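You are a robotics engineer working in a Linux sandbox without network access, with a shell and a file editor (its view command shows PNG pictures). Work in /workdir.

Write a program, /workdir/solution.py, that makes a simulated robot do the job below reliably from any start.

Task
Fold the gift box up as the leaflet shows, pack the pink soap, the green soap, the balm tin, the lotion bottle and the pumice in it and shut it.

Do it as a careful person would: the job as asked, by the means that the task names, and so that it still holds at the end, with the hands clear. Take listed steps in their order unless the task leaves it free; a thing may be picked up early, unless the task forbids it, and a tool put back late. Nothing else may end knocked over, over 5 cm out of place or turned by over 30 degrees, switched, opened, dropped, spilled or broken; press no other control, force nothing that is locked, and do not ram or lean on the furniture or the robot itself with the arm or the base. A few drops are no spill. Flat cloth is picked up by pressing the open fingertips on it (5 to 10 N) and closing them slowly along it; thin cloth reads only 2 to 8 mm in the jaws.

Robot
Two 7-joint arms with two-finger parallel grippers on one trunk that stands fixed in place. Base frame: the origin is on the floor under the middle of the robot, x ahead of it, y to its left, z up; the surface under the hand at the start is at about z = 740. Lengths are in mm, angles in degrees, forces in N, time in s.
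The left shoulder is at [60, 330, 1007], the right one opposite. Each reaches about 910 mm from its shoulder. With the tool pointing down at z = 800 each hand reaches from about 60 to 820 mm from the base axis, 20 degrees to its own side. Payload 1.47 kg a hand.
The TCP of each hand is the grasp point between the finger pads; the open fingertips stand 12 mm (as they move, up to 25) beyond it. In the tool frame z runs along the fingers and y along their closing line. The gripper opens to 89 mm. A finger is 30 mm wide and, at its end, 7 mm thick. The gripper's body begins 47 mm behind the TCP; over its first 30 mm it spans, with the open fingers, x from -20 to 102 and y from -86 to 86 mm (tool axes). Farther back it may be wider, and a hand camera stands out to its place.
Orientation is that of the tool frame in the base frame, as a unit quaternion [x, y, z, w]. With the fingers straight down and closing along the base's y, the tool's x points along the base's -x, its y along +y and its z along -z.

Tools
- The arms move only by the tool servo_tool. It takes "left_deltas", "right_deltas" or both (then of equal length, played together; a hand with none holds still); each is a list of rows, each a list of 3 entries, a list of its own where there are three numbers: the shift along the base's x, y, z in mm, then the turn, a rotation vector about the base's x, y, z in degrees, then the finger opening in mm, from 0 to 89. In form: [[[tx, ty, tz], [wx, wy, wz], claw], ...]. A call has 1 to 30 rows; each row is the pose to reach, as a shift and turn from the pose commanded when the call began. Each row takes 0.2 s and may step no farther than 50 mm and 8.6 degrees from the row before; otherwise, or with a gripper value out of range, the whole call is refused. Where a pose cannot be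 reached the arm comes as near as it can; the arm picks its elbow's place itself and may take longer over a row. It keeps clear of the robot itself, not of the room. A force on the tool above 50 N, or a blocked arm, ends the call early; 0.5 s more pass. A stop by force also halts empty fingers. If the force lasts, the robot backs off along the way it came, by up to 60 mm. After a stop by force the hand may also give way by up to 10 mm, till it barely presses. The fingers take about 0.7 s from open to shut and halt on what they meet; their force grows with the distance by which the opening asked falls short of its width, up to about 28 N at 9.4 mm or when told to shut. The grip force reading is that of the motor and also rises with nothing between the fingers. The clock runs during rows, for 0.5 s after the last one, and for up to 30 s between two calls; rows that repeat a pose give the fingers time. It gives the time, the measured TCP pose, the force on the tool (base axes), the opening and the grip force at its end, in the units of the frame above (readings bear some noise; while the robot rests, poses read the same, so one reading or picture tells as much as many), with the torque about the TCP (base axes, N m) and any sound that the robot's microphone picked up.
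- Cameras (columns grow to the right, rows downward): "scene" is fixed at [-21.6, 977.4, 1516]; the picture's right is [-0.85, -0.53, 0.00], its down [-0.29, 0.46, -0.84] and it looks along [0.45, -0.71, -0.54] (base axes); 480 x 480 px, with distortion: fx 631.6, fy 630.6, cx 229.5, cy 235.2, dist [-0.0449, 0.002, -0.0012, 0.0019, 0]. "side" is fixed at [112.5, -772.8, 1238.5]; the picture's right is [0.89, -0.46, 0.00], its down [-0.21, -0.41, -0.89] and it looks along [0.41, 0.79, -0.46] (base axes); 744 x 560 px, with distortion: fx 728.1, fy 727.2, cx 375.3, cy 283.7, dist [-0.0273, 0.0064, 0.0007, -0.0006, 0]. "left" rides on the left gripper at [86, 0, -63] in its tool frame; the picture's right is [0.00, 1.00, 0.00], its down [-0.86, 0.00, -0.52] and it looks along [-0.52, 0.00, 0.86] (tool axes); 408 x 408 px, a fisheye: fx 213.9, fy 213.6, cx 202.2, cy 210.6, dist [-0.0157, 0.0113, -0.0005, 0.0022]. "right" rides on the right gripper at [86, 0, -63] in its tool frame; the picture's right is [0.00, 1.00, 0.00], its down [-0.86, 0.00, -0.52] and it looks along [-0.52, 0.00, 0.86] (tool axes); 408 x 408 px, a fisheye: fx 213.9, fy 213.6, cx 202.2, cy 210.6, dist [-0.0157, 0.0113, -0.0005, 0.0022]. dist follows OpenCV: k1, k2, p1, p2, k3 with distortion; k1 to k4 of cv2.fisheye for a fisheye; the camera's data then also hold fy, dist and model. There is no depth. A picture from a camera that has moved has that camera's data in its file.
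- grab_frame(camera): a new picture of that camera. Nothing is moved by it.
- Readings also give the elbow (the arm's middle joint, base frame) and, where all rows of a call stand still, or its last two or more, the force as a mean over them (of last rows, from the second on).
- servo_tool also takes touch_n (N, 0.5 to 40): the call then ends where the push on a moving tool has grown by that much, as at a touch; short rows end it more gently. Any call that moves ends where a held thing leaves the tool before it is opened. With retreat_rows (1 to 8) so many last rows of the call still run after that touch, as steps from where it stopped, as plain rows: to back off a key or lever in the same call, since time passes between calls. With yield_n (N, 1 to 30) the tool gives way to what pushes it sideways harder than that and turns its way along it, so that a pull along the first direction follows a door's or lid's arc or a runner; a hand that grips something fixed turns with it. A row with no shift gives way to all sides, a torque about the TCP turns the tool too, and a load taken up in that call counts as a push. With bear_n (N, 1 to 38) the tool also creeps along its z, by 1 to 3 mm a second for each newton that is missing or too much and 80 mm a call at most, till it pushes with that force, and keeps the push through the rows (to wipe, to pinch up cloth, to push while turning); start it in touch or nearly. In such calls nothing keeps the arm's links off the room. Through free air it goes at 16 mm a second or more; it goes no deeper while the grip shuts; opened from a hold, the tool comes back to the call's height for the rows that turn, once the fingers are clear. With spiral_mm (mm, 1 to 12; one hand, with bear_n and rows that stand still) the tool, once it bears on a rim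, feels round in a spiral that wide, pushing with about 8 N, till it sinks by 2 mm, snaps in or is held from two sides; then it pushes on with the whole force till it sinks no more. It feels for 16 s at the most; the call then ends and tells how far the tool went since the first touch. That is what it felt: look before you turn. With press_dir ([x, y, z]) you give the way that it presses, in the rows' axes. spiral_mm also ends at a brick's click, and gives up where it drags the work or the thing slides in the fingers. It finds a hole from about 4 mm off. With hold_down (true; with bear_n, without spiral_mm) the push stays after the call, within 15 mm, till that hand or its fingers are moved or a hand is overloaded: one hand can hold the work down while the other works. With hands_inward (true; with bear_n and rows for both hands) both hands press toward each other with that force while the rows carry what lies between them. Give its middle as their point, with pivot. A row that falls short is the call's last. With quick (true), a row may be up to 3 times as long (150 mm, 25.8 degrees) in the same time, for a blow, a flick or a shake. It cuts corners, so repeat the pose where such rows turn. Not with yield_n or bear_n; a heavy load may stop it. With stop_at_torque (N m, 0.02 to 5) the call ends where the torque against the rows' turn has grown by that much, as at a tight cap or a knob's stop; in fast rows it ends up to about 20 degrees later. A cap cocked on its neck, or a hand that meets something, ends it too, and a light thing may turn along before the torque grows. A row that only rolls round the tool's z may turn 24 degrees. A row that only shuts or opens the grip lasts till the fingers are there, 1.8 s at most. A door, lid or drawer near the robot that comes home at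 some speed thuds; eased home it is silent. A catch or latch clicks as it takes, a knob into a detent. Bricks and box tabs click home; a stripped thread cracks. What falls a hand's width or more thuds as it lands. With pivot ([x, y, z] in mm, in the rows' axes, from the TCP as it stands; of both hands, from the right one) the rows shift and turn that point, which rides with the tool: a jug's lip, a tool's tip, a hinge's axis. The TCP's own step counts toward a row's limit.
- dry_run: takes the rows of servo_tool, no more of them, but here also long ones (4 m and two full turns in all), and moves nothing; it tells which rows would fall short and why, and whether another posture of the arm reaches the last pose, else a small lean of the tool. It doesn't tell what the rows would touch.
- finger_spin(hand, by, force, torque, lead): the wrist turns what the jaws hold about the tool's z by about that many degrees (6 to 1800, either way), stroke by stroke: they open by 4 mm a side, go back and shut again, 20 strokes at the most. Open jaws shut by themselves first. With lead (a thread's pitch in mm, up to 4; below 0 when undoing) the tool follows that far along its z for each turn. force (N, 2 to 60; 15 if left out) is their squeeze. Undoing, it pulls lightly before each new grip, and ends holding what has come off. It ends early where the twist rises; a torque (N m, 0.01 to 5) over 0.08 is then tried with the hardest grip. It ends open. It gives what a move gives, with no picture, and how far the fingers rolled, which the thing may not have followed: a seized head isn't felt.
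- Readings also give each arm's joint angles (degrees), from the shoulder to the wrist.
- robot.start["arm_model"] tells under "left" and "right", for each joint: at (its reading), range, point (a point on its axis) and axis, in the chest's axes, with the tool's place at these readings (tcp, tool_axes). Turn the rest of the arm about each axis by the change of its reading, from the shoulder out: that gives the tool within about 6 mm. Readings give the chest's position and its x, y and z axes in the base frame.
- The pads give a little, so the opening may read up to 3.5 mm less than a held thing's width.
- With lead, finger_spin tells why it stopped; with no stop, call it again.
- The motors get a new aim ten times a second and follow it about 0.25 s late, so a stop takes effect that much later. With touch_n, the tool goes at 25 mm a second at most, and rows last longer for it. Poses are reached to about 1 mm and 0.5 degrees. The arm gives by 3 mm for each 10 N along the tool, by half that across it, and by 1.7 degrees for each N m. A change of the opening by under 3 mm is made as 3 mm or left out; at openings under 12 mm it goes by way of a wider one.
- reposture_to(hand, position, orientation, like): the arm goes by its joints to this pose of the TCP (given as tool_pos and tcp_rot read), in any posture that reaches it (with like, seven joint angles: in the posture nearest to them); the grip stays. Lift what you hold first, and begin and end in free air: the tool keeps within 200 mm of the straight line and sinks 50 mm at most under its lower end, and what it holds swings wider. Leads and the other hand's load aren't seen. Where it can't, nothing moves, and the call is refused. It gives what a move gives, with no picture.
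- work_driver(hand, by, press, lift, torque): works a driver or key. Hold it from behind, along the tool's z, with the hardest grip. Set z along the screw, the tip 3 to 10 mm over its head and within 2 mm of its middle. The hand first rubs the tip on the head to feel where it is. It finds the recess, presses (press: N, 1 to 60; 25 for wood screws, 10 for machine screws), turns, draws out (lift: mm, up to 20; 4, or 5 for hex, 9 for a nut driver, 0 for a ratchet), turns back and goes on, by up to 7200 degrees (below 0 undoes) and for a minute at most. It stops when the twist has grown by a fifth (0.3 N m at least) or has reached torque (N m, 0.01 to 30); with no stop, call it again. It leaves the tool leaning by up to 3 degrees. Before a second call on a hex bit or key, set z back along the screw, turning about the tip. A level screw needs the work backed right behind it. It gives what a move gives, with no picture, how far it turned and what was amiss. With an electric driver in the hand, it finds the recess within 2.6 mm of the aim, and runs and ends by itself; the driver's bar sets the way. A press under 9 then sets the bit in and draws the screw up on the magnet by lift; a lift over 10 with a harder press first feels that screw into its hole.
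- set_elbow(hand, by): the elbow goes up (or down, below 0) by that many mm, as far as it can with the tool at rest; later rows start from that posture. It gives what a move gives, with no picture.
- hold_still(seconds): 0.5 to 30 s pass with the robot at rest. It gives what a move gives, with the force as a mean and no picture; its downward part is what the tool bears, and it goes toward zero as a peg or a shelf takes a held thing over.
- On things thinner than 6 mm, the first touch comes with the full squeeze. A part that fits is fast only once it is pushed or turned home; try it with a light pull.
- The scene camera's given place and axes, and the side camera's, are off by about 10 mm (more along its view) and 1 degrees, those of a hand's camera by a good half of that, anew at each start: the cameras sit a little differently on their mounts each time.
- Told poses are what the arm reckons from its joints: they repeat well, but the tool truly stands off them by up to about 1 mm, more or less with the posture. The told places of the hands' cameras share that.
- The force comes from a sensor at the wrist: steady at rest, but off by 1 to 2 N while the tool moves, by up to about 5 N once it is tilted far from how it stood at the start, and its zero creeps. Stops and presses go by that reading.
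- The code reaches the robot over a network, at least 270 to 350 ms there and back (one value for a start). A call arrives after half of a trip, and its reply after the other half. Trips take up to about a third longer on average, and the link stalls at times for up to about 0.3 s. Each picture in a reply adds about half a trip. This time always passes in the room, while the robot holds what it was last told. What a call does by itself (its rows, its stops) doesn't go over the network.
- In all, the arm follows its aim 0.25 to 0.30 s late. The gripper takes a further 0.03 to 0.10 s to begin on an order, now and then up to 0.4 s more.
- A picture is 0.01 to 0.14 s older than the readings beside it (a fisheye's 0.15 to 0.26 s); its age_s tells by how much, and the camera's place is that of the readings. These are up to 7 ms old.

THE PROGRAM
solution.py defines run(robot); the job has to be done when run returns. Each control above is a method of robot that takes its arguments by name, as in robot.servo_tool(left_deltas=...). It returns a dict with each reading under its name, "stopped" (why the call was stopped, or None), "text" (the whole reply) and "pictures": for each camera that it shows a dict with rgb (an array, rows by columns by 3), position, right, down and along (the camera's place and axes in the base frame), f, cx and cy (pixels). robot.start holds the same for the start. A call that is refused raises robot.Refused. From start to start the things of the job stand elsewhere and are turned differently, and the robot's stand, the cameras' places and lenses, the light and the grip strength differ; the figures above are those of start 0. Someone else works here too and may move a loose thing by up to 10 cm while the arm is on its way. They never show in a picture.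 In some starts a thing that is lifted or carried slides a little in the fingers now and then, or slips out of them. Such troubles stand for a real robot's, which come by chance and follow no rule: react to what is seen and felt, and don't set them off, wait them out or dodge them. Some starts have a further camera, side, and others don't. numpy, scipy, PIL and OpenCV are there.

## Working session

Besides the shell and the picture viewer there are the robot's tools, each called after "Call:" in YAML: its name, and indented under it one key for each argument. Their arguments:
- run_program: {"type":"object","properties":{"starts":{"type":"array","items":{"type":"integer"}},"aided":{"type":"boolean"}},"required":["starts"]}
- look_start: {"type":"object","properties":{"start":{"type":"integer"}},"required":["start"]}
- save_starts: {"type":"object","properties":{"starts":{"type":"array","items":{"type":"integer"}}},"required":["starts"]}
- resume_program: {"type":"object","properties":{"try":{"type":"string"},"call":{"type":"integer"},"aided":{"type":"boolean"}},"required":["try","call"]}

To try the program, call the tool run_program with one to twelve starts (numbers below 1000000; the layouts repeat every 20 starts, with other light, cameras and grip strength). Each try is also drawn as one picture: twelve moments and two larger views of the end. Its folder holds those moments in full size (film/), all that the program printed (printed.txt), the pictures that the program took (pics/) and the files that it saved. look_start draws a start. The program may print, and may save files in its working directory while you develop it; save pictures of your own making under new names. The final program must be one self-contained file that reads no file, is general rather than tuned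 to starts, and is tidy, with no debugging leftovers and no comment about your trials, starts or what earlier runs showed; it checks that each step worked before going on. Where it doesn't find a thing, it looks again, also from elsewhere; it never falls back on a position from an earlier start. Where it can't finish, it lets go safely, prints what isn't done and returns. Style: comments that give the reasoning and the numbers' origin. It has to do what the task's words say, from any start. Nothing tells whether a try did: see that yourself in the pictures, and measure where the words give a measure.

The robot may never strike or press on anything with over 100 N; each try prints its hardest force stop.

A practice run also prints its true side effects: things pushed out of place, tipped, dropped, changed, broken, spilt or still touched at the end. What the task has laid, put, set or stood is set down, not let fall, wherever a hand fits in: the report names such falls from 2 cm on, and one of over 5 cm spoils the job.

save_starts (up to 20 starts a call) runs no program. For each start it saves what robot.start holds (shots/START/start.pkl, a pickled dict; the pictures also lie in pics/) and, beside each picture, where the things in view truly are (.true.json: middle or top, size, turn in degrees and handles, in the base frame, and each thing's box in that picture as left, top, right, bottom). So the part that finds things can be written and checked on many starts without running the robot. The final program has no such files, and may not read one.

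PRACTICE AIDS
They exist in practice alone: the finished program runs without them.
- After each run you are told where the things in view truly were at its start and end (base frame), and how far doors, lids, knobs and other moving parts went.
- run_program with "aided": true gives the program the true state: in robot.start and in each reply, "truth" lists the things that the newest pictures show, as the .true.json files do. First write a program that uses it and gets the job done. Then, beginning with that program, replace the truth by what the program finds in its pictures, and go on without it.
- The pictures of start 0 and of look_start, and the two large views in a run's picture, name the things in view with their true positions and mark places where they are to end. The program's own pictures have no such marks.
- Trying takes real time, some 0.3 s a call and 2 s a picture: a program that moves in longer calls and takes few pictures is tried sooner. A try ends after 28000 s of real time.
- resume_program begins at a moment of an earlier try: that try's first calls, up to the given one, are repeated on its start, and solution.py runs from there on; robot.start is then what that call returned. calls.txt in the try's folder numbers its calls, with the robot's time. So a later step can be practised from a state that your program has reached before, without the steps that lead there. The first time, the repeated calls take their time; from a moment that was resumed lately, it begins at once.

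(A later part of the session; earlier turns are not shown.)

```bash
cd /workdir; cat src/30_arms.py src/50_plan.py
```

```text
# ---------------------------------------------------------------- moving the arms

SHOULDER = {"left": np.array([60.0, 330.0, 1007.0]), "right": np.array([60.0, -330.0, 1007.0])}
# From the arm model: the two long links, and how far the wrist joint sits behind and beside the TCP.
UPPER_ARM, FOREARM, WRIST_BEHIND, WRIST_BESIDE = 297.7, 351.2, 247.0, 76.0
HALF_FINGER = 15.0
# Balls (x, y, z in the tool frame, and radius) that cover the gripper's body and its camera.
BODY_BALLS = [(0, s * y, z, r) for s in (-1, 1) for y, z, r in ((32, -72, 30), (26, -110, 36), (15, -145, 42))] + [
    (0, 0, -180, 42), (0, 0, -215, 42), (-45, 0, -115, 28), (94, 0, -77, 27), (60, 0, -100, 10)]

Pose = namedtuple("Pose", "tcp axes width")


def tip_length(width):
    """How far the fingertips stand beyond the TCP; they swing on an arc as they open."""
    return np.interp(width, [0, 30, 45, 60, 75, 89], [23.6, 24.3, 23.8, 22.4, 19.3, 14.4])


def tip_pose(tip, axes, width=0.0):
    return Pose(tip - axes[:, 2] * tip_length(width), axes, width)


def shifted(pose, by):
    return pose._replace(tcp=pose.tcp + by)


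def lifted(pose, height):
    """The pose with its fingertips at least `height` above the table."""
    return shifted(pose, UP * max(0.0, TABLE + height - pose.tcp[2] - pose.axes[2, 2] * tip_length(pose.width)))


class Arm:
    """How an arm stands at a pose, with its elbow where it was read, or else up and swung outward by `swing`."""

    def __init__(self, hand, pose, elbow=None, swing=0):
        shoulder, along = SHOULDER[hand], pose.axes[:, 2]
        wrist = neck = pose.tcp - WRIST_BEHIND * along
        for _ in range(2):
            span = np.linalg.norm(wrist - shoulder)
            out = (wrist - shoulder) / span
            bend = np.clip((UPPER_ARM ** 2 + span ** 2 - FOREARM ** 2) / (2 * UPPER_ARM * span), -1, 1)
            up, aside = unit(UP - out * out[2]), unit(np.array([out[1], -out[0], 0])) * SIGN[hand]
            self.elbow = elbow if elbow is not None else shoulder + UPPER_ARM * (
                out * bend + (up * cosd(swing) + aside * sind(swing)) * math.sqrt(1 - bend ** 2))
            ahead = unit(neck - self.elbow - along * ((neck - self.elbow) @ along))
            wrist = neck - WRIST_BESIDE * ahead
        span = np.linalg.norm(wrist - shoulder)
        # Reach to spare, short of a straight elbow and of one folded so far that the wrist meets the shoulder.
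        self.spare = min(UPPER_ARM + FOREARM - 12 - span, span - 148)
        # The last joint is at zero when the camera points away from the elbow.
        self.roll = math.degrees(math.atan2(ahead @ pose.axes[:, 1], ahead @ pose.axes[:, 0]))
        self.azimuth = azimuth(wrist - shoulder)

        half = pose.width / 2
        gripper = np.array([(0, s * y, z, r) for s in (-1, 1) for y, z, r in (
            (half + 3, 12, 16), (half + 5, -15, 17), (32 + 0.76 * half, -45, 20))] + BODY_BALLS, float)
        gripper[:, :3] = pose.tcp + gripper[:, :3] @ pose.axes.T
        across = np.cross(along, ahead)
        self.balls = np.vstack([gripper, [[*(wrist + k * across), 52] for k in (-45, 0, 45)],
                                [[*(end + (self.elbow - end) * k / 5), 58]
                                 for end in (wrist, shoulder) for k in range(1, 6)]])
        # The other shoulder's housing stands 100 mm off its axis, on a side that changes with that arm's posture.
        x, y, z = (self.balls[:, :3] - SHOULDER[OTHER[hand]]).T
        self.spare = min(self.spare, (np.hypot(np.maximum(np.hypot(x, y) - 100, 0), z) - 62 - self.balls[:, 3]).min())

    def gap(self, other):
        apart = np.linalg.norm(self.balls[:, None, :3] - other.balls[:, :3], axis=2)
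        return (apart - self.balls[:, None, 3] - other.balls[:, 3]).min()

    def distance(self, points):
        return (np.linalg.norm(self.balls[:, None, :3] - points, axis=2) - self.balls[:, 3:]).min()

    def clearance(self, room):
        return (room.clearance(self.balls[:, :3]) - self.balls[:, 3]).min()


def joint_angles(model, hand, pose, arm):
    """The angles at which the robot's own model of the arm stands as `arm` does."""
    chest, side = SHOULDER[hand] * UP, -SIGN[hand]

    def errors(angles):
        axes, shift, joints = np.eye(3), chest, []
        for point, axis, change in zip(np.array(model["point"]), np.array(model["axis"]), angles - model["at"]):
            joints.append(axes @ point + shift)
            axes = axes @ turn(unit(axis) * change)
            shift = joints[-1] - axes @ point
        askew = turn_vector(axes @ np.array(model["tool_axes"]).T @ pose.axes.T)
        return np.concatenate([axes @ model["tcp"] + shift - pose.tcp, 5 * askew, 0.1 * (joints[3] - arm.elbow)])

    guess = [-side * arm.azimuth, 20, 0, 90, 0, 70, np.clip(side * arm.roll, -170, 170)]
    return least_squares(errors, guess, bounds=np.array(model["range"]).T, max_nfev=40).x


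class Rig:
    """The two arms: keeps the pose that each was last told, and cuts ways into rows."""

    def __init__(self, robot):
        self.robot, self.reading = robot, robot.start
        self.aim = {hand: self.measured(hand, min(89.0, robot.start[hand + "_width"])) for hand in HANDS}
        self.room = self.holder = None
        self.heard = ""

    def read(self, hand, name):
        return np.array(self.reading[f"{hand}_{name}"], float)

    def measured(self, hand, width):
        return Pose(self.read(hand, "tool_pos"), Rotation.from_quat(self.read(hand, "tcp_rot")).as_matrix(), width)

    def take_over(self, hand):
        """After a stop, a press or a shortfall, rows count from the measured pose."""
        self.aim[hand] = self.measured(hand, self.aim[hand].width)

    def tip(self, hand):
        pose = self.measured(hand, self.aim[hand].width)
        return pose.tcp + pose.axes[:, 2] * tip_length(pose.width)

    def force(self, hand):
        return self.read(hand, "contact_force")

    def holds(self, hand):
        """Whether something keeps the jaws wider than they were told."""
        return self.read(hand, "width") > self.aim[hand].width + 1.2

    def arm(self, hand):
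        return Arm(hand, self.aim[hand], self.read(hand, "elbow"))

    def rows(self, hand, way, step=40, angle=8):
        """Poses through `way`, turning the camera round the side on which the last joint stays in range."""
        rows, start = [], self.aim[hand]
        roll = -SIGN[hand] * self.read(hand, "joint angles")[6]
        for goal in way:
            (camera, lean), (goal_camera, goal_lean) = split_axes(start.axes), split_axes(goal.axes)
            spin = wrap(goal_camera - camera)
            roll += spin - wrap(Arm(hand, goal).azimuth - Arm(hand, start).azimuth)
            if abs(roll) > 180 and abs(spin) > 20:
                spin, roll = spin - math.copysign(360, roll), wrap(roll)
            count = math.ceil(max(1, np.linalg.norm(goal.tcp - start.tcp) / step,
                                  math.hypot(spin, 1.1 * np.linalg.norm(goal_lean - lean)) / angle))
            rows += [Pose(start.tcp + (goal.tcp - start.tcp) * share,
                          turn(lean + (goal_lean - lean) * share) @ tool_axes(camera + spin * share), goal.width)
                     for share in np.arange(1, count + 1) / count]
            start = goal
        return rows

    def play(self, ways, step=40, angle=8, **options):
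        """Move one hand or both through their ways.  Returns whether a touch ended the move."""
        rows = {hand: self.rows(hand, way, step, angle) for hand, way in ways.items()}
        length = max(map(len, rows.values()))
        rows = {hand: poses + poses[-1:] * (length - len(poses)) for hand, poses in rows.items()}
        size = 20                                    # so many rows never add up to a half turn
        for first in range(0, length, size):
            self.reading = self.robot.servo_tool(**options, **{
                hand + "_deltas": [[(pose.tcp - self.aim[hand].tcp).tolist(),
                                    turn_vector(pose.axes @ self.aim[hand].axes.T).tolist(), float(pose.width)]
                                   for pose in poses[first:first + size]] for hand, poses in rows.items()})
            text, stopped = self.reading["text"], self.reading["stopped"]
            self.heard += " ".join(line for line in text.splitlines() if line.startswith("heard"))
            short = "out of reach" in text
            for hand, poses in rows.items():
                self.aim[hand] = poses[first:first + size][-1]
                if stopped or short or "bear_n" in options:
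                    self.take_over(hand)
            if stopped and "touch_n" in options:
                return True
            if stopped or short:
                raise Upset(stopped or "a pose was out of reach")
        return False

    def go(self, hand, *way, **options):
        return self.play({hand: way}, **options)

    def shift(self, hand, by, **options):
        return self.go(hand, shifted(self.aim[hand], by), **options)

    def grip(self, hand, width):
        self.go(hand, self.aim[hand]._replace(width=width))

    def bear(self, hand, force, direction, rows=8, **options):
        self.go(hand, *[self.aim[hand]] * rows, bear_n=force, press_dir=direction.tolist(), **options)

    def wait(self, seconds):
        self.reading = self.robot.hold_still(seconds=seconds)

    def rise(self, hand, height):
        """Straight up.  A holding finger eases off first, or the arm's spring would drag the box by 5 mm."""
        self.take_over(hand)
        if self.holder == hand:
            self.holder = None
            self.bear(hand, 2, -UP, yield_n=1)
        self.go(hand, shifted(self.aim[hand], UP * 8), lifted(shifted(self.aim[hand], UP * 8), height))
        self.take_over(hand)

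    def spare_along(self, hand, way):
        """The least room, in mm, that the arm has on this way: from the other arm, the things and its limits."""
        other, spare = self.arm(OTHER[hand]), []
        for pose in self.rows(hand, way):
            arm = Arm(hand, pose)
            spare += [arm.gap(other), arm.spare + 20] + ([arm.clearance(self.room) + 15] if self.room else [])
        return min(spare)

    def parking(self, hand):
        """Out on the hand's own side, where the other arm never comes."""
        return tip_pose(np.array([380, -SIGN[hand] * 520, TABLE + 230]), tool_axes(-SIGN[hand] * 90))

    def travel(self, hand, goal, height):
        """Up, across with the fingertips at `height` or above, and down to `goal`; round the other arm."""
        first, last = lifted(self.aim[hand], height), lifted(goal, height)
        aside = lifted(self.parking(hand), height)._replace(width=first.width)
        detours = [[], [first._replace(axes=last.axes)], [last._replace(axes=first.axes)],
                   [aside._replace(axes=first.axes), aside._replace(axes=last.axes)]]
        best = (-np.inf, None)
        for detour in detours:
            way = [first, *detour, last] + self.descent(last, goal)
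            best = max(best, (self.spare_along(hand, way), way), key=lambda pair: pair[0])
            if best[0] > 15:
                break
            if self.holder is None and self.make_way(OTHER[hand], height):
                return self.travel(hand, goal, height)
        if best[0] < -5:
            raise Upset(f"there is no clear way for the {hand} hand")
        self.go(hand, *best[1])

    @staticmethod
    def descent(start, goal):
        """The last rows are short, so that the arm does not swing past the goal."""
        return [shifted(goal, UP * above) for above in (42, 20, 7, 0) if goal.tcp[2] + above < start.tcp[2] - 1]

    def approach(self, hand, goal):
        """Across at the present height and down to a goal that is near."""
        above = shifted(goal, UP * max(0, self.aim[hand].tcp[2] - goal.tcp[2]))
        self.go(hand, above, *self.descent(above, goal))

    def make_way(self, hand, height):
        """Take a free hand out to its parking place without turning it.  Returns whether it had to move."""
        pose, place = self.aim[hand], self.parking(hand).tcp
        if np.linalg.norm(pose.tcp[:2] - place[:2]) < 30:
            return False
        camera = split_axes(pose.axes)[0]
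        roll = -SIGN[hand] * self.read(hand, "joint angles")[6]
        swing = wrap(azimuth(place - SHOULDER[hand]) - Arm(hand, pose).azimuth)
        camera += np.clip(roll - swing, -150, 150) - (roll - swing)
        self.go(hand, lifted(pose, height), lifted(Pose(place, tool_axes(camera), pose.width), height))
        return True

    def jump(self, hand, goal, swing=0):
        """Go by the joints, through free air, into the posture that Arm reckons with."""
        like = joint_angles(self.robot.start["arm_model"][hand], hand, goal, Arm(hand, goal, swing=swing))
        try:
            self.reading = self.robot.reposture_to(hand=hand, position=goal.tcp.tolist(), like=like.tolist(),
                                                   orientation=Rotation.from_matrix(goal.axes).as_quat().tolist())
            self.take_over(hand)
        except self.robot.Refused:
            self.go(hand, goal._replace(width=self.aim[hand].width))

    def wandered(self, hand, swing=0):
        """The arm picks its elbow's place itself; this is how far that is from the one that Arm reckons with."""
        return np.linalg.norm(self.read(hand, "elbow") - Arm(hand, self.aim[hand], swing=swing).elbow)

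    def straighten(self, hand):
        if self.wandered(hand) > 150:                # on so long a way the tool swings wide
            self.make_way(hand, 230)
        if self.wandered(hand) > 60:
            self.jump(hand, self.aim[hand])

    def elbow_out(self, hand):
        """Swing the elbow away from the other arm, as far as the last joint's travel allows."""
        swing = max((swing for swing in (15, 30) if abs(Arm(hand, self.aim[hand], swing=swing).roll) < 155), default=0)
        if self.wandered(hand, swing) > 40:
            self.jump(hand, self.aim[hand], swing)

    def come_up(self, height):
        """Raise both hands, the holding one last.  One that the other arm hems in waits for it, or edges away."""
        waiting = sorted(HANDS, key=lambda hand: hand == self.holder)
        for attempt in range(8):
            hand = waiting.pop(0)
            try:
                if attempt > 2:
                    steps = [shifted(self.aim[hand], 25 * heading(angle) + 5 * UP) for angle in range(0, 360, 45)]
                    self.go(hand, max(steps, key=lambda pose: self.spare_along(hand, [pose])))
                self.rise(hand, height)
            except Upset:
                waiting.append(hand)
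            if not waiting:
                return
        raise Failed("the hands cannot come up")


# ---------------------------------------------------------------- where to work

def arm_spare(arm, room):
    """In mm; a degree of the last joint's travel, which ends at 175, counts for two."""
    return min(arm.spare, 2 * (160 - abs(arm.roll)), arm.clearance(room) - 8)


def spares(group, box, room):
    """Everything that this group of steps could run short of with the box here, in mm."""
    yield room.clearance(box.place()).min() - 8
    holder = group.holder and Arm(group.holder.hand, group.holder.at(box))
    if holder:
        yield arm_spare(holder, room)
    for step in group.steps:
        for stance in step.stances:
            arm = Arm(stance.hand, stance.at(box))
            yield arm_spare(arm, room)
            if holder and stance.hand != group.holder.hand:
                yield 3 * (arm.gap(holder) - 5)
            if stance.z == 0:                            # the finger feels for the table there
                yield box.at(stance.x, stance.y)[0] - room.edge - 25
        yield Arm(step.hand, lifted(step.stances[0].at(box), HOVER)).spare + 8


def spare(group, box, room, floor=-np.inf):
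    """The least of the spares; the count is cut short once that is under `floor`."""
    # The floor stays on the table, and well on it where nothing holds it; each hand stays on its own side.
    least = min(box.at(x, y)[0] for x in (-SIDE_X, SIDE_X) for y in (-WALL_Y, WALL_Y)) - room.edge
    least = min(least + (10 if group.holder else -30), 3 * (42 - abs(wrap(box.yaw + 78))))
    for value in spares(group, box, room):
        least = min(least, value)
        if least < floor:
            break
    return least


def work_places(groups, box, room):
    """Poses for the box, the best first: room for as many of the next groups as can be, and the most of it."""
    rated = []
    for x in room.edge + np.arange(80, 321, 20):
        for y in range(60, 381, 20):
            for yaw in range(-108, -41, 11):
                trial, least, count = box.moved(x, y, yaw), 20, 0
                for group in groups:
                    value = spare(group, trial, room, 4 if count else -30)
                    if value >= 4 or not count:
                        least = min(least, value)
                    if value < 4:
                        break
                    count += 1
                    trial = trial.folded({name: angle for step in group.steps for name, angle in step.folds.items()})
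                cost = np.linalg.norm(trial.centre - box.centre) / 30 + abs(yaw + 80) / 10
                rated.append((count + min(least, 20) / 10 - cost / 20, least, box.moved(x, y, yaw)))
    return [(least, place) for _, least, place in sorted(rated, key=lambda row: -row[0])]


def drag_plan(box, goal, room):
    """The best way to drag the box to `goal` by a raised side: its spare, the jaws' stance and the box's poses."""
    start, end = np.array([*box.centre[:2], box.yaw]), np.array([*goal.centre[:2], box.yaw + wrap(goal.yaw - box.yaw)])
    allowed = min(room.clearance(box.place()).min() - 3, 8)
    plans = []
    for corner in (start, [*end[:2], start[2]], [*start[:2], end[2]]):
        way = [box.moved(*pose) for pose in (*np.linspace(start, corner, 7), *np.linspace(corner, end, 7))]
        clear = min(room.clearance(place.place()).min() for place in way) - allowed
        for side in (side for side in HANDS if box.folds[side + " side"] > 55):
            for stance in (Stance(hand, SIGN[side] * SIDE_X, 0, 22, camera) for hand in HANDS for camera in (-90, 90)):
                arms = [Arm(stance.hand, stance.at(place)) for place in way]
                if max(abs(np.diff([arm.roll for arm in arms]))) < 90:
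                    least = min(clear + 3, *(arm_spare(arm, room) for arm in arms))
                    plans.append((min(least, 3) + 0.01 * min(least, 30) + (stance.hand == side) - len(plans) / 100,
                                  least, stance, way))
    return max(plans, key=lambda plan: plan[0], default=(0, -np.inf, None, None))[1:]
```

```bash
cd /workdir; cat src/60_job.py; cat dev/mk.py dev/debug.py
```

```text
# ---------------------------------------------------------------- the job

class Job:
    def __init__(self, robot):
        self.robot, self.rig = robot, Rig(robot)
        self.mounts = {hand: np.zeros(7) for hand in HANDS}
        self.box = self.room = None
        self.locked = set()          # creases that cannot move any more
        self.seen = {}               # where each thing was last seen
        self.load = None             # the thing in the right hand
        self.groups = []             # what is left to do

    def look(self, hand):
        self.rig.go(hand, self.rig.aim[hand])        # pictures lag by up to 0.26 s, so rest a moment first
        return View(hand, self.robot.grab_frame(camera=hand)["pictures"][hand], self.mounts[hand])

    def height(self):
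        """At which the fingertips can travel anywhere over the box."""
        return max(HOVER, self.box.place()[:, 2].max() - TABLE + 45)

    def calibrate(self, hand):
        """Find the flat blank, and fit the mount of this hand's camera to views of it from all round."""
        # From the blank's middle: x, y and the camera's side.  The right hand's second view takes in the things.
        places = {"left": [(-70, 0, 180), (-40, 110, 90), (40, 30, 0), (-20, 330, 90)],
                  "right": [(-40, -130, -90), (-30, -400, -90), (70, -160, 0), (-90, -110, 170)]}[hand]
        for aside in (0, 120, -120):
            views, self.mounts[hand][:] = [], 0
            for x, y, camera in places:
                pose = Pose(self.box.at(0, 60, 270) + [x, y + (0 if views else aside), 0], tool_axes(camera), 89)
                while Arm(hand, pose).spare < 15:
                    pose = shifted(pose, 10 * unit(SHOULDER[hand] + [300, 0, 0] - pose.tcp))
                self.rig.travel(hand, pose, 200)
                views.append(self.look(hand))
                if len(views) == 1:
                    self.box = fit_box(views, search_box(views[0], self.box, 250, 180))
            self.box = fit_box(views, self.box, mount=self.mounts[hand], widths=(12, 8, 5, 3, 3))
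            # Had someone moved the blank between two of the pictures, they would not agree.
            counts = np.array([agreement([view], self.box) for view in views])
            if (counts[:, 0] >= 0.6 * counts[:, 1]).all() and counts[:, 0].sum() > 200:
                self.rig.make_way(hand, 230)
                self.rig.straighten(hand)
                return views
        raise Failed("the flat box was not found")

    def survey(self):
        self.rig.jump("right", Pose(np.array([400.0, -330, 1020]), tool_axes(-90), 89))
        self.box = Box(450, 170, -70)                # the middle of the search, where both hands reach well
        left, right = self.calibrate("left"), self.calibrate("right")
        self.room = self.rig.room = Room(left + right, self.box)
        for view in right[:2]:
            self.note(find_things(view, view.position, 350))

    def note(self, things):
        self.seen.update({name: thing.place for name, thing in things.items()
                          if thing.place[0] > self.room.edge and self.room.look_up(self.room.tall, thing.place) > 0})

    def locate(self, views, steps=()):
        """Fit the box to the views, after telling how these steps came out.  Returns whether it is there."""
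        for wide in (False, True):
            box = search_box(views[-1], self.box, 130, 24) if wide else self.box
            if steps:
                box = fit_box(views, box, widths=(9, 5))
            for step in steps:
                if step.outcomes:
                    box = likeliest(views, box, step.outcomes)
            box = fit_box(views, box, {name: 5 for name, angle in box.folds.items() if angle > 5 and name not in self.locked})
            hits, due = agreement(views, box)
            if hits > 30 and hits > (0.55 if wide else 0.68) * due:
                self.box = box
                return True
        return False

    def inspect(self, steps=()):
        """Let go, and look at the box from both sides."""
        rig = self.rig
        rig.come_up(self.height())
        for higher in (0, 90):
            views = []
            for hand in sorted(HANDS, key=lambda hand: -abs(rig.tip(hand)[1] - self.box.centre[1])):
                outward = -SIGN[hand] * 90
                tip = self.box.at(0, 40, max(170, self.height() + 10) + higher) + heading(outward) * (125 + higher)
                with contextlib.suppress(Upset):         # a view from short of the place will do
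                    rig.travel(hand, tip_pose(tip, tool_axes(outward, 15, outward)), self.height())
                views.append(self.look(hand))
                with contextlib.suppress(Upset):
                    rig.straighten(hand)
            if self.locate(views, steps):
                return
        raise Failed("the box is not to be found any more")

    def make_room(self, groups):
        """Drag the box by a raised side to where the next steps can be done, unless they can be done here."""
        rig = self.rig
        for _ in range(3):
            box, here = self.box, spare(groups[0], self.box, self.room)
            if here >= 0:
                return
            for least, goal in work_places(groups, box, self.room)[:60]:
                free, stance, way = drag_plan(box, goal, self.room)
                if least > here + 4 and free >= 0:
                    break
            else:
                return
            # The side leans outward; the jaws come down over the middle of the part that they take.
            side = "right side" if stance.x > 0 else "left side"
            wide = stance._replace(x=stance.x + math.copysign(30 * cosd(box.folds[side]), stance.x), width=44).at(box)
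            rig.travel(stance.hand, lifted(wide, 60), self.height())
            if rig.spare_along(stance.hand, [stance.at(place) for place in way]) < 15:
                rig.make_way(OTHER[stance.hand], self.height())
            if not rig.go(stance.hand, wide, touch_n=5, step=5):
                rig.grip(stance.hand, 0)
                if 1 < rig.read(stance.hand, "width") < 7:
                    rig.go(stance.hand, *[shifted(stance.at(place), UP) for place in way[1:]], step=15, angle=4)
                rig.grip(stance.hand, 34)
            self.box = way[-1]
            self.inspect()

    def hold(self, stance, force):
        """Press a fingertip on the card and leave it there.  Leaning, it touches with its edge."""
        rig, hand = self.rig, stance.hand
        pose = shifted(stance.at(self.box), UP * HALF_FINGER * sind(stance.lean))
        rig.travel(hand, lifted(pose, self.height() + 10), self.height())
        rig.elbow_out(hand)
        rig.approach(hand, lifted(pose, 62))
        if not rig.go(hand, shifted(pose, 9 * UP), touch_n=5, step=5):
            rig.go(hand, shifted(pose, -9 * UP), touch_n=3, step=3)
        if abs(rig.read(hand, "tool_pos")[2] - pose.tcp[2]) > 6:
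            raise Upset("the holding finger did not come down on the card")
        rig.bear(hand, force, -UP, hold_down=True, yield_n=1)
        rig.holder = hand

    def carry_out(self, group):
        rig = self.rig
        if group.holder:
            self.hold(group.holder, group.force)
        for step in group.steps:
            if step.done(self.box):
                continue
            if group.holder:
                # Seen from right above the spot, the camera's remaining errors matter least.
                rig.travel(step.hand, lifted(step.stances[0].at(self.box), self.height()), self.height())
                if not self.locate([self.look(step.hand)]) or np.linalg.norm(
                        self.box.local(rig.tip(rig.holder))[:2] - group.holder[1:3]) > 12:
                    raise Upset("the box is not under the holding finger as planned")
            step.work(self)
            step.made, self.box = True, self.box.folded(step.folds)

    def finish(self, choices, later=()):
        """Do one of these groups, the one with the most room, until the pictures show all its steps done."""
        for _ in range(6):
            if len(choices) > 1:
                group = max(choices, key=lambda group: min(20, *spares(group, self.box, self.room)))
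            else:
                group = choices[0]
            steps = [step for step in group.steps if not step.done(self.box)]
            try:
                if len(choices) == 1:
                    self.make_room([group, *later])
                self.carry_out(group)
            except Upset as upset:
                print("trying again:", upset)
                self.let_go()
            self.inspect(steps)
            if all(step.done(self.box) for step in group.steps):
                return group
        raise Failed("gave up at the " + next(step.name for step in group.steps if not step.done(self.box)))

    def release(self):
        """Open the jaws just enough to clear the thing, and come up."""
        self.rig.grip("right", LOOKS[self.load][1] + 6)
        self.load = None
        self.rig.rise("right", 70)

    def let_go(self):
        """After an upset: set down what the hand still carries, and open jaws that hold the card."""
        rig = self.rig
        for hand in HANDS:
            rig.take_over(hand)
        if self.load:
            self.seen[self.load] = rig.tip("right")
            if rig.holds("right"):
                rig.shift("right", UP * (TABLE - rig.tip("right")[2]), touch_n=3, step=3)
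            self.release()
        for hand in HANDS:
            if rig.holds(hand):
                rig.grip(hand, 34)

    def ground(self, place):
        """The height of what a thing at this place lies on."""
        return BOARD_HEIGHT if self.room.look_up(self.room.low, place) < 0 else CARD / 2

    def find(self, name):
        """Look for a thing from right above: where it was last seen, else wherever the right hand can see.

        Returns the thing, the height of its ground and the places of the others near it.
        """
        rig, edge = self.rig, self.room.edge
        for spot in [None, (edge + 230, -200), self.box.at(100, 0)[:2], (edge + 130, -400), (edge + 350, -330)]:
            if spot is not None:
                rig.travel("right", self.overhead(np.array([*spot, TABLE]), 260), self.height())
                view = self.look("right")
                self.note(find_things(view, view.position, 350))
            for _ in range(2):
                if name not in self.seen:
                    break
                place = self.seen.pop(name)
                rig.travel("right", self.overhead(place, self.height()), self.height())
                things = find_things(self.look("right"), place, 170, self.ground(place))
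                self.note(things)
                thing = things.pop(name, None)
                if thing and np.linalg.norm(thing.place[:2] - place[:2]) < 35:
                    return thing, self.ground(thing.place), [other.place for other in things.values()]
        raise Failed(f"the {name} was not found")

    def overhead(self, place, height):
        """A pose of the right hand with its camera over `place`, from the side that suits the arm best."""
        poses = [tip_pose(np.array([*(place - 70 * heading(camera))[:2], TABLE + height]), tool_axes(camera), 89)
                 for camera in range(-180, 180, 30)]
        arms = [Arm("right", pose) for pose in poses]
        return max(zip(poses, arms), key=lambda pair: min(arm_spare(pair[1], self.room), 30) - abs(pair[1].roll - 60) / 20)[0]

    def grasp(self, thing, base, others):
        """The pose in which to take a thing across its width, with the fingertips 3 mm above its ground."""
        length, width = LOOKS[thing.name][:2]
        cameras = range(0, 360, 15) if length == width else (thing.yaw, thing.yaw + 180)
        card = self.box.place()
        card = card[card[:, 2] > TABLE + 10]

        def merit(pose):
            arm = Arm("right", pose)
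            fingers = [pose.tcp[:2] + way * (pose.width / 2 + 4) * pose.axes[:2, 1] for way in (-1, 1)]
            beside = min((np.linalg.norm(finger - other[:2]) - 28 for finger in fingers for other in others), default=20)
            room = min(10, arm.spare, 2 * (160 - abs(arm.roll)), beside, arm.distance(card) + 12)
            return room - abs(arm.roll - 60) / 50 + pose.width / 10

        tip = np.array([*thing.place[:2], TABLE + base + 3])
        return max((tip_pose(tip, tool_axes(camera), width + play) for camera in cameras for play in (24, 16, 8)), key=merit)

    def look_inside(self):
        """The things that lie in the box, with their places in its frame."""
        for _ in range(2):
            self.rig.travel("right", Stance("right", 20, 30, 140, -90, 8, -45, 89).at(self.box), 140)
            view, before = self.look("right"), self.box
            if not self.locate([view]) or np.linalg.norm(self.box.centre - before.centre) > 8:
                self.box = before
                self.inspect()
            else:
                break
        things = find_things(view, self.box.centre, 130, CARD)
        self.note(things)
        places = {name: self.box.local(thing.place) for name, thing in things.items()}
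        return {name: place for name, place in places.items() if (abs(place[:2]) < [SIDE_X - 15, WALL_Y - 15]).all()}

    def run(self):
        self.survey()
        self.go_on()

    def go_on(self):
        if not self.groups:
            self.groups = later_groups(self.finish(first_sides()).steps[0].name.split()[0])
        while self.groups:
            group = self.finish(self.groups[:1], self.groups[1:])
            if isinstance(group.steps[0], FrontWall):
                self.box, self.locked = self.box.folded(FrontWall.LOCKED), set(FrontWall.LOCKED)
            self.groups.pop(0)

    def give_up(self, reason):
        left = dict.fromkeys(step.name for group in self.groups for step in group.steps if not step.done(self.box))
        print(f"not done: {', '.join(left) or 'folding, packing and shutting the box'} ({reason})")
        for move in (self.let_go, lambda: self.rig.come_up(200)):
            with contextlib.suppress(Failed, Upset, self.robot.Refused):
                move()


def run(robot):
    job = Job(robot)
    try:
        job.run()
    except (Failed, Upset, robot.Refused) as error:
        job.give_up(error)
"""mk.py [final] [resume=state.pkl] [stop=groups left] [v=name,name]"""
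import sys,glob,base64,py_compile
a=dict(x.split('=',1) if '=' in x else (x,1) for x in sys.argv[1:])
src=''.join(open(f).read() for f in sorted(glob.glob('/workdir/src/[0-9]*.py')))
if 'final' not in a:
    import pickle; src+='ARM_MODEL='+repr(pickle.load(open('/workdir/shots/5/start.pkl','rb'))['arm_model'])
    src+=f"\nMAX_TRIES={a.get('tries',9)}\nSTOP_AT={a.get('stop')}\nVERBOSE={a['v'].split(',') if 'v' in a else []}\n"+open('/workdir/dev/debug.py').read()
    if 'extra' in a: src+=open(a['extra']).read()
    src+=f"\nRESUME={base64.b64encode(open(a['resume'],'rb').read()) if 'resume' in a else None}\n"
open('/workdir/solution.py','w').write(src); py_compile.compile('/workdir/solution.py',doraise=True); print(len(src.splitlines()),'lines')

# ================================================================ development only
import pickle,base64,zlib,traceback,time as _time
np.set_printoptions(precision=1,suppress=True,linewidth=220)
class Spy:
    def __init__(s,r,n=0): s.r=r; s.n=n; s.start={'arm_model':ARM_MODEL,**r.start}; s.Refused=r.Refused; s.T={}; s.fresh={}; s.t=r.start['time']; s.note(r.start)
    def note(s,o):
        for t in o.get('truth') or []: s.T[t['name'].replace('gift box ','').replace('lid wing','wing').replace('lid flap','flap')]=t
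    def __getattr__(s,name):
        def call(**kw):
            o=getattr(s.r,name)(**kw); s.n+=1; s.t=o.get('time',s.t); s.note(o)
            x=[l for l in o['text'].split('\n') if not l.startswith(('left_','right_','chest','time','stopped','stops so','picture','truth')) and 'joints allow' not in l and name!='grab_frame']
            if x or (o.get('stopped') and 'touch_n' not in kw): print(f'   ~[{s.n}]',(o.get('stopped') or '')[:150],[l[:160] for l in x])
            return o
        return call
SPY=None
_print=print
def print(*a):
    with open('log.txt','a') as f: _print(*a,file=f)
    if str(a[0]).startswith(('trying','not done','Traceback')): _print(f'[{SPY.n}]',*[str(x)[:600 if 'Traceback' in str(x) else 70] for x in a])
def P(*a): print(f'[{SPY.n} {SPY.t:.0f}s]',*a)
def ab(k): return ''.join(w[0] for w in k.split()) if ' ' in k else k[:2]
def show(job,tag):
    b=job.box; o=f'{tag} box {b.centre[:2]} {b.yaw:.1f}'; T=SPY.T
    if 'gift box' in T: t=T['gift box']; o+=f" err {b.local(np.array(t['centre'],float))[:2]*-1} {wrap(b.yaw-t['yaw']):.1f}"+(f" TILT {t['tilt']}" if t.get('tilt') else '')
    o+=' '+' '.join(f"{ab(k)}={a:.0f}"+(f"/{T[k]['now']:.0f}" if k in T and 'now' in T[k] else '') for k,a in b.folds.items() if k not in job.locked and (a>3 or T.get(k,{}).get('now',0)>3))
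    P(o)
def wrap_(cls,name,before=None,after=None):
    f=getattr(cls,name)
    def g(self,*a,**k):
        if before: before(self,*a,**k)
        r=f(self,*a,**k)
        if after: after(self,r,*a,**k)
        return r
    setattr(cls,name,g)
JOB=None
def loc_after(job,r,views,steps=()):
    h,d=agreement(views,job.box); show(job,f"  {'see' if r else 'LOST'}{len(views)} {h}/{d}")
wrap_(Job,'locate',after=loc_after)
def save(job,choices,later=()):
    P('== group',[s.name for s in choices[0].steps] if len(choices)==1 else 'first side')
    dump(job)
    if STOP_AT is not None and (len(job.groups) or 9)<=STOP_AT: raise Failed('dev stop')
def dump(job,*a):
    r=job.room; st=dict(n=SPY.n,mounts=job.mounts,box=(*job.box.centre[:2],job.box.yaw,job.box.folds),locked=job.locked,seen=job.seen,left=len(job.groups),first=getattr(job,'first',None),
        room=(r.edge,r.low.astype(np.int16),r.tall.astype(np.int16)),aim={h:tuple(p) for h,p in job.rig.aim.items()})
    open(f'state_{SPY.n:03d}.pkl','wb').write(zlib.compress(pickle.dumps(st)))
def co(job,group):
    global TRIES
    dump(job); P('  carry_out'); TRIES[group.steps[0].name]=TRIES.get(group.steps[0].name,0)+1
    if TRIES[group.steps[0].name]>MAX_TRIES: raise Failed('dev: tries')
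TRIES={}
wrap_(Job,'carry_out',before=co)
def fin(job,r,choices,later=()):
    if len(choices)>1: job.first=r.steps[0].name.split()[0]
wrap_(Job,'finish',before=save,after=fin)
wrap_(Job,'survey',after=lambda job,r:(show(job,'survey'),P('edge',job.room.edge,{h:m.round(2).tolist() for h,m in job.mounts.items()},{k:v[:2].round().tolist() for k,v in job.seen.items()})))
def tipinfo(h):
    g=JOB.rig; return f"{h[0]} tip {JOB.box.local(g.tip(h))} F {g.force(h)@JOB.box.basis} w {g.read(h,'width')} e{g.wandered(h):.0f}"
wrap_(Job,'hold',after=lambda job,r,s,f:P('  hold',tipinfo(s.hand)))
for c in (Flap,Ear,Upright,FrontWall,BackWall,Pack,Shut): wrap_(c,'work',before=lambda s,job:P('  step',s.name,s.hand))
wrap_(Job,'let_go',before=lambda job:P('  at upset',tipinfo('left'),'|',tipinfo('right')))
wrap_(Job,'make_room',before=lambda job,g:P(f'  spare {spare(g[0],job.box,job.room):.0f}'))
wrap_(Rig,'jump',before=lambda g,h,p,s=0:P('  jump',h,s,f'off {g.wandered(h,s):.0f}'),after=lambda g,r,h,p,s=0:g.wandered(h,s)>25 and P(f'  still off {g.wandered(h,s):.0f}'))
wrap_(Rig,'make_way',after=lambda g,r,h,z:r and P('  parked',h))
wrap_(Rig,'grip',after=lambda g,r,h,w:P('   grip',w,tipinfo(h)))
def found(job,r,name):
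    t=SPY.T.get(name); P(f'   found {name} score {r[0].score:.2f} base {r[1]}',r[0].place[:2],round(r[0].yaw),*((np.array(t['centre']),t['yaw']) if t else ()))
wrap_(Job,'find',after=found)
wrap_(Job,'look_inside',before=dump)
wrap_(Job,'look_inside',after=lambda job,r:P('   inside',{k[:3]:v[:2].round().tolist() for k,v in r.items()},{k[:3]:(job.box.local(np.array(SPY.T[k]['centre'],float)).round().tolist(),round(wrap(SPY.T[k]['yaw']-job.box.yaw))) for k in LOOKS if k in SPY.T and k in r}))
def verbose(g,r,ways,*a,**k):
    if JOB.box is not None and any(t in CUR or t=='all' for t in VERBOSE) and CUR!='inspect':
        P('      ',' | '.join(tipinfo(h) for h in ways),[x for x in k if x in('touch_n','bear_n')] or '',' '.join(f"{ab(n)}={t['now']:.0f}" for n,t in SPY.T.items() if 'now' in t and abs(t['now'])>1 and n not in JOB.locked))
CUR=''
def setcur(s,job):
    global CUR; CUR=s.name
for c in (Flap,Ear,Upright,FrontWall,BackWall,Pack,Shut): wrap_(c,'work',before=setcur)
wrap_(Job,'inspect',before=lambda job,steps=():globals().__setitem__('CUR','inspect'))
wrap_(Rig,'play',after=verbose)
_Job=Job; _run=run
class Job(_Job):
    def __init__(s,robot):
        global JOB; super().__init__(robot); JOB=s
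    def run(s):
        try:
            if not RESUME: return super().run()
            st=pickle.loads(zlib.decompress(base64.b64decode(RESUME))); SPY.n=st['n']
            s.mounts,s.box,s.locked,s.seen=st['mounts'],Box(*st['box']),st['locked'],st['seen']; s.rig.aim={h:Pose(*p) for h,p in st['aim'].items()}
            r=s.room=s.rig.room=Room.__new__(Room); r.plan=Plan((480,100),620,3.0); r.edge,r.low,r.tall=st['room'][0],st['room'][1].astype(float),st['room'][2].astype(float)
            s.first=st['first']
            if s.first: s.groups=later_groups(s.first)[-st['left']:]
            s.go_on()
        except Failed: raise
        except Exception: print(traceback.format_exc()[-900:].join(['Traceback ',''])); raise
def run(robot):
    global SPY; SPY=Spy(robot); _run(SPY); P('end')
```

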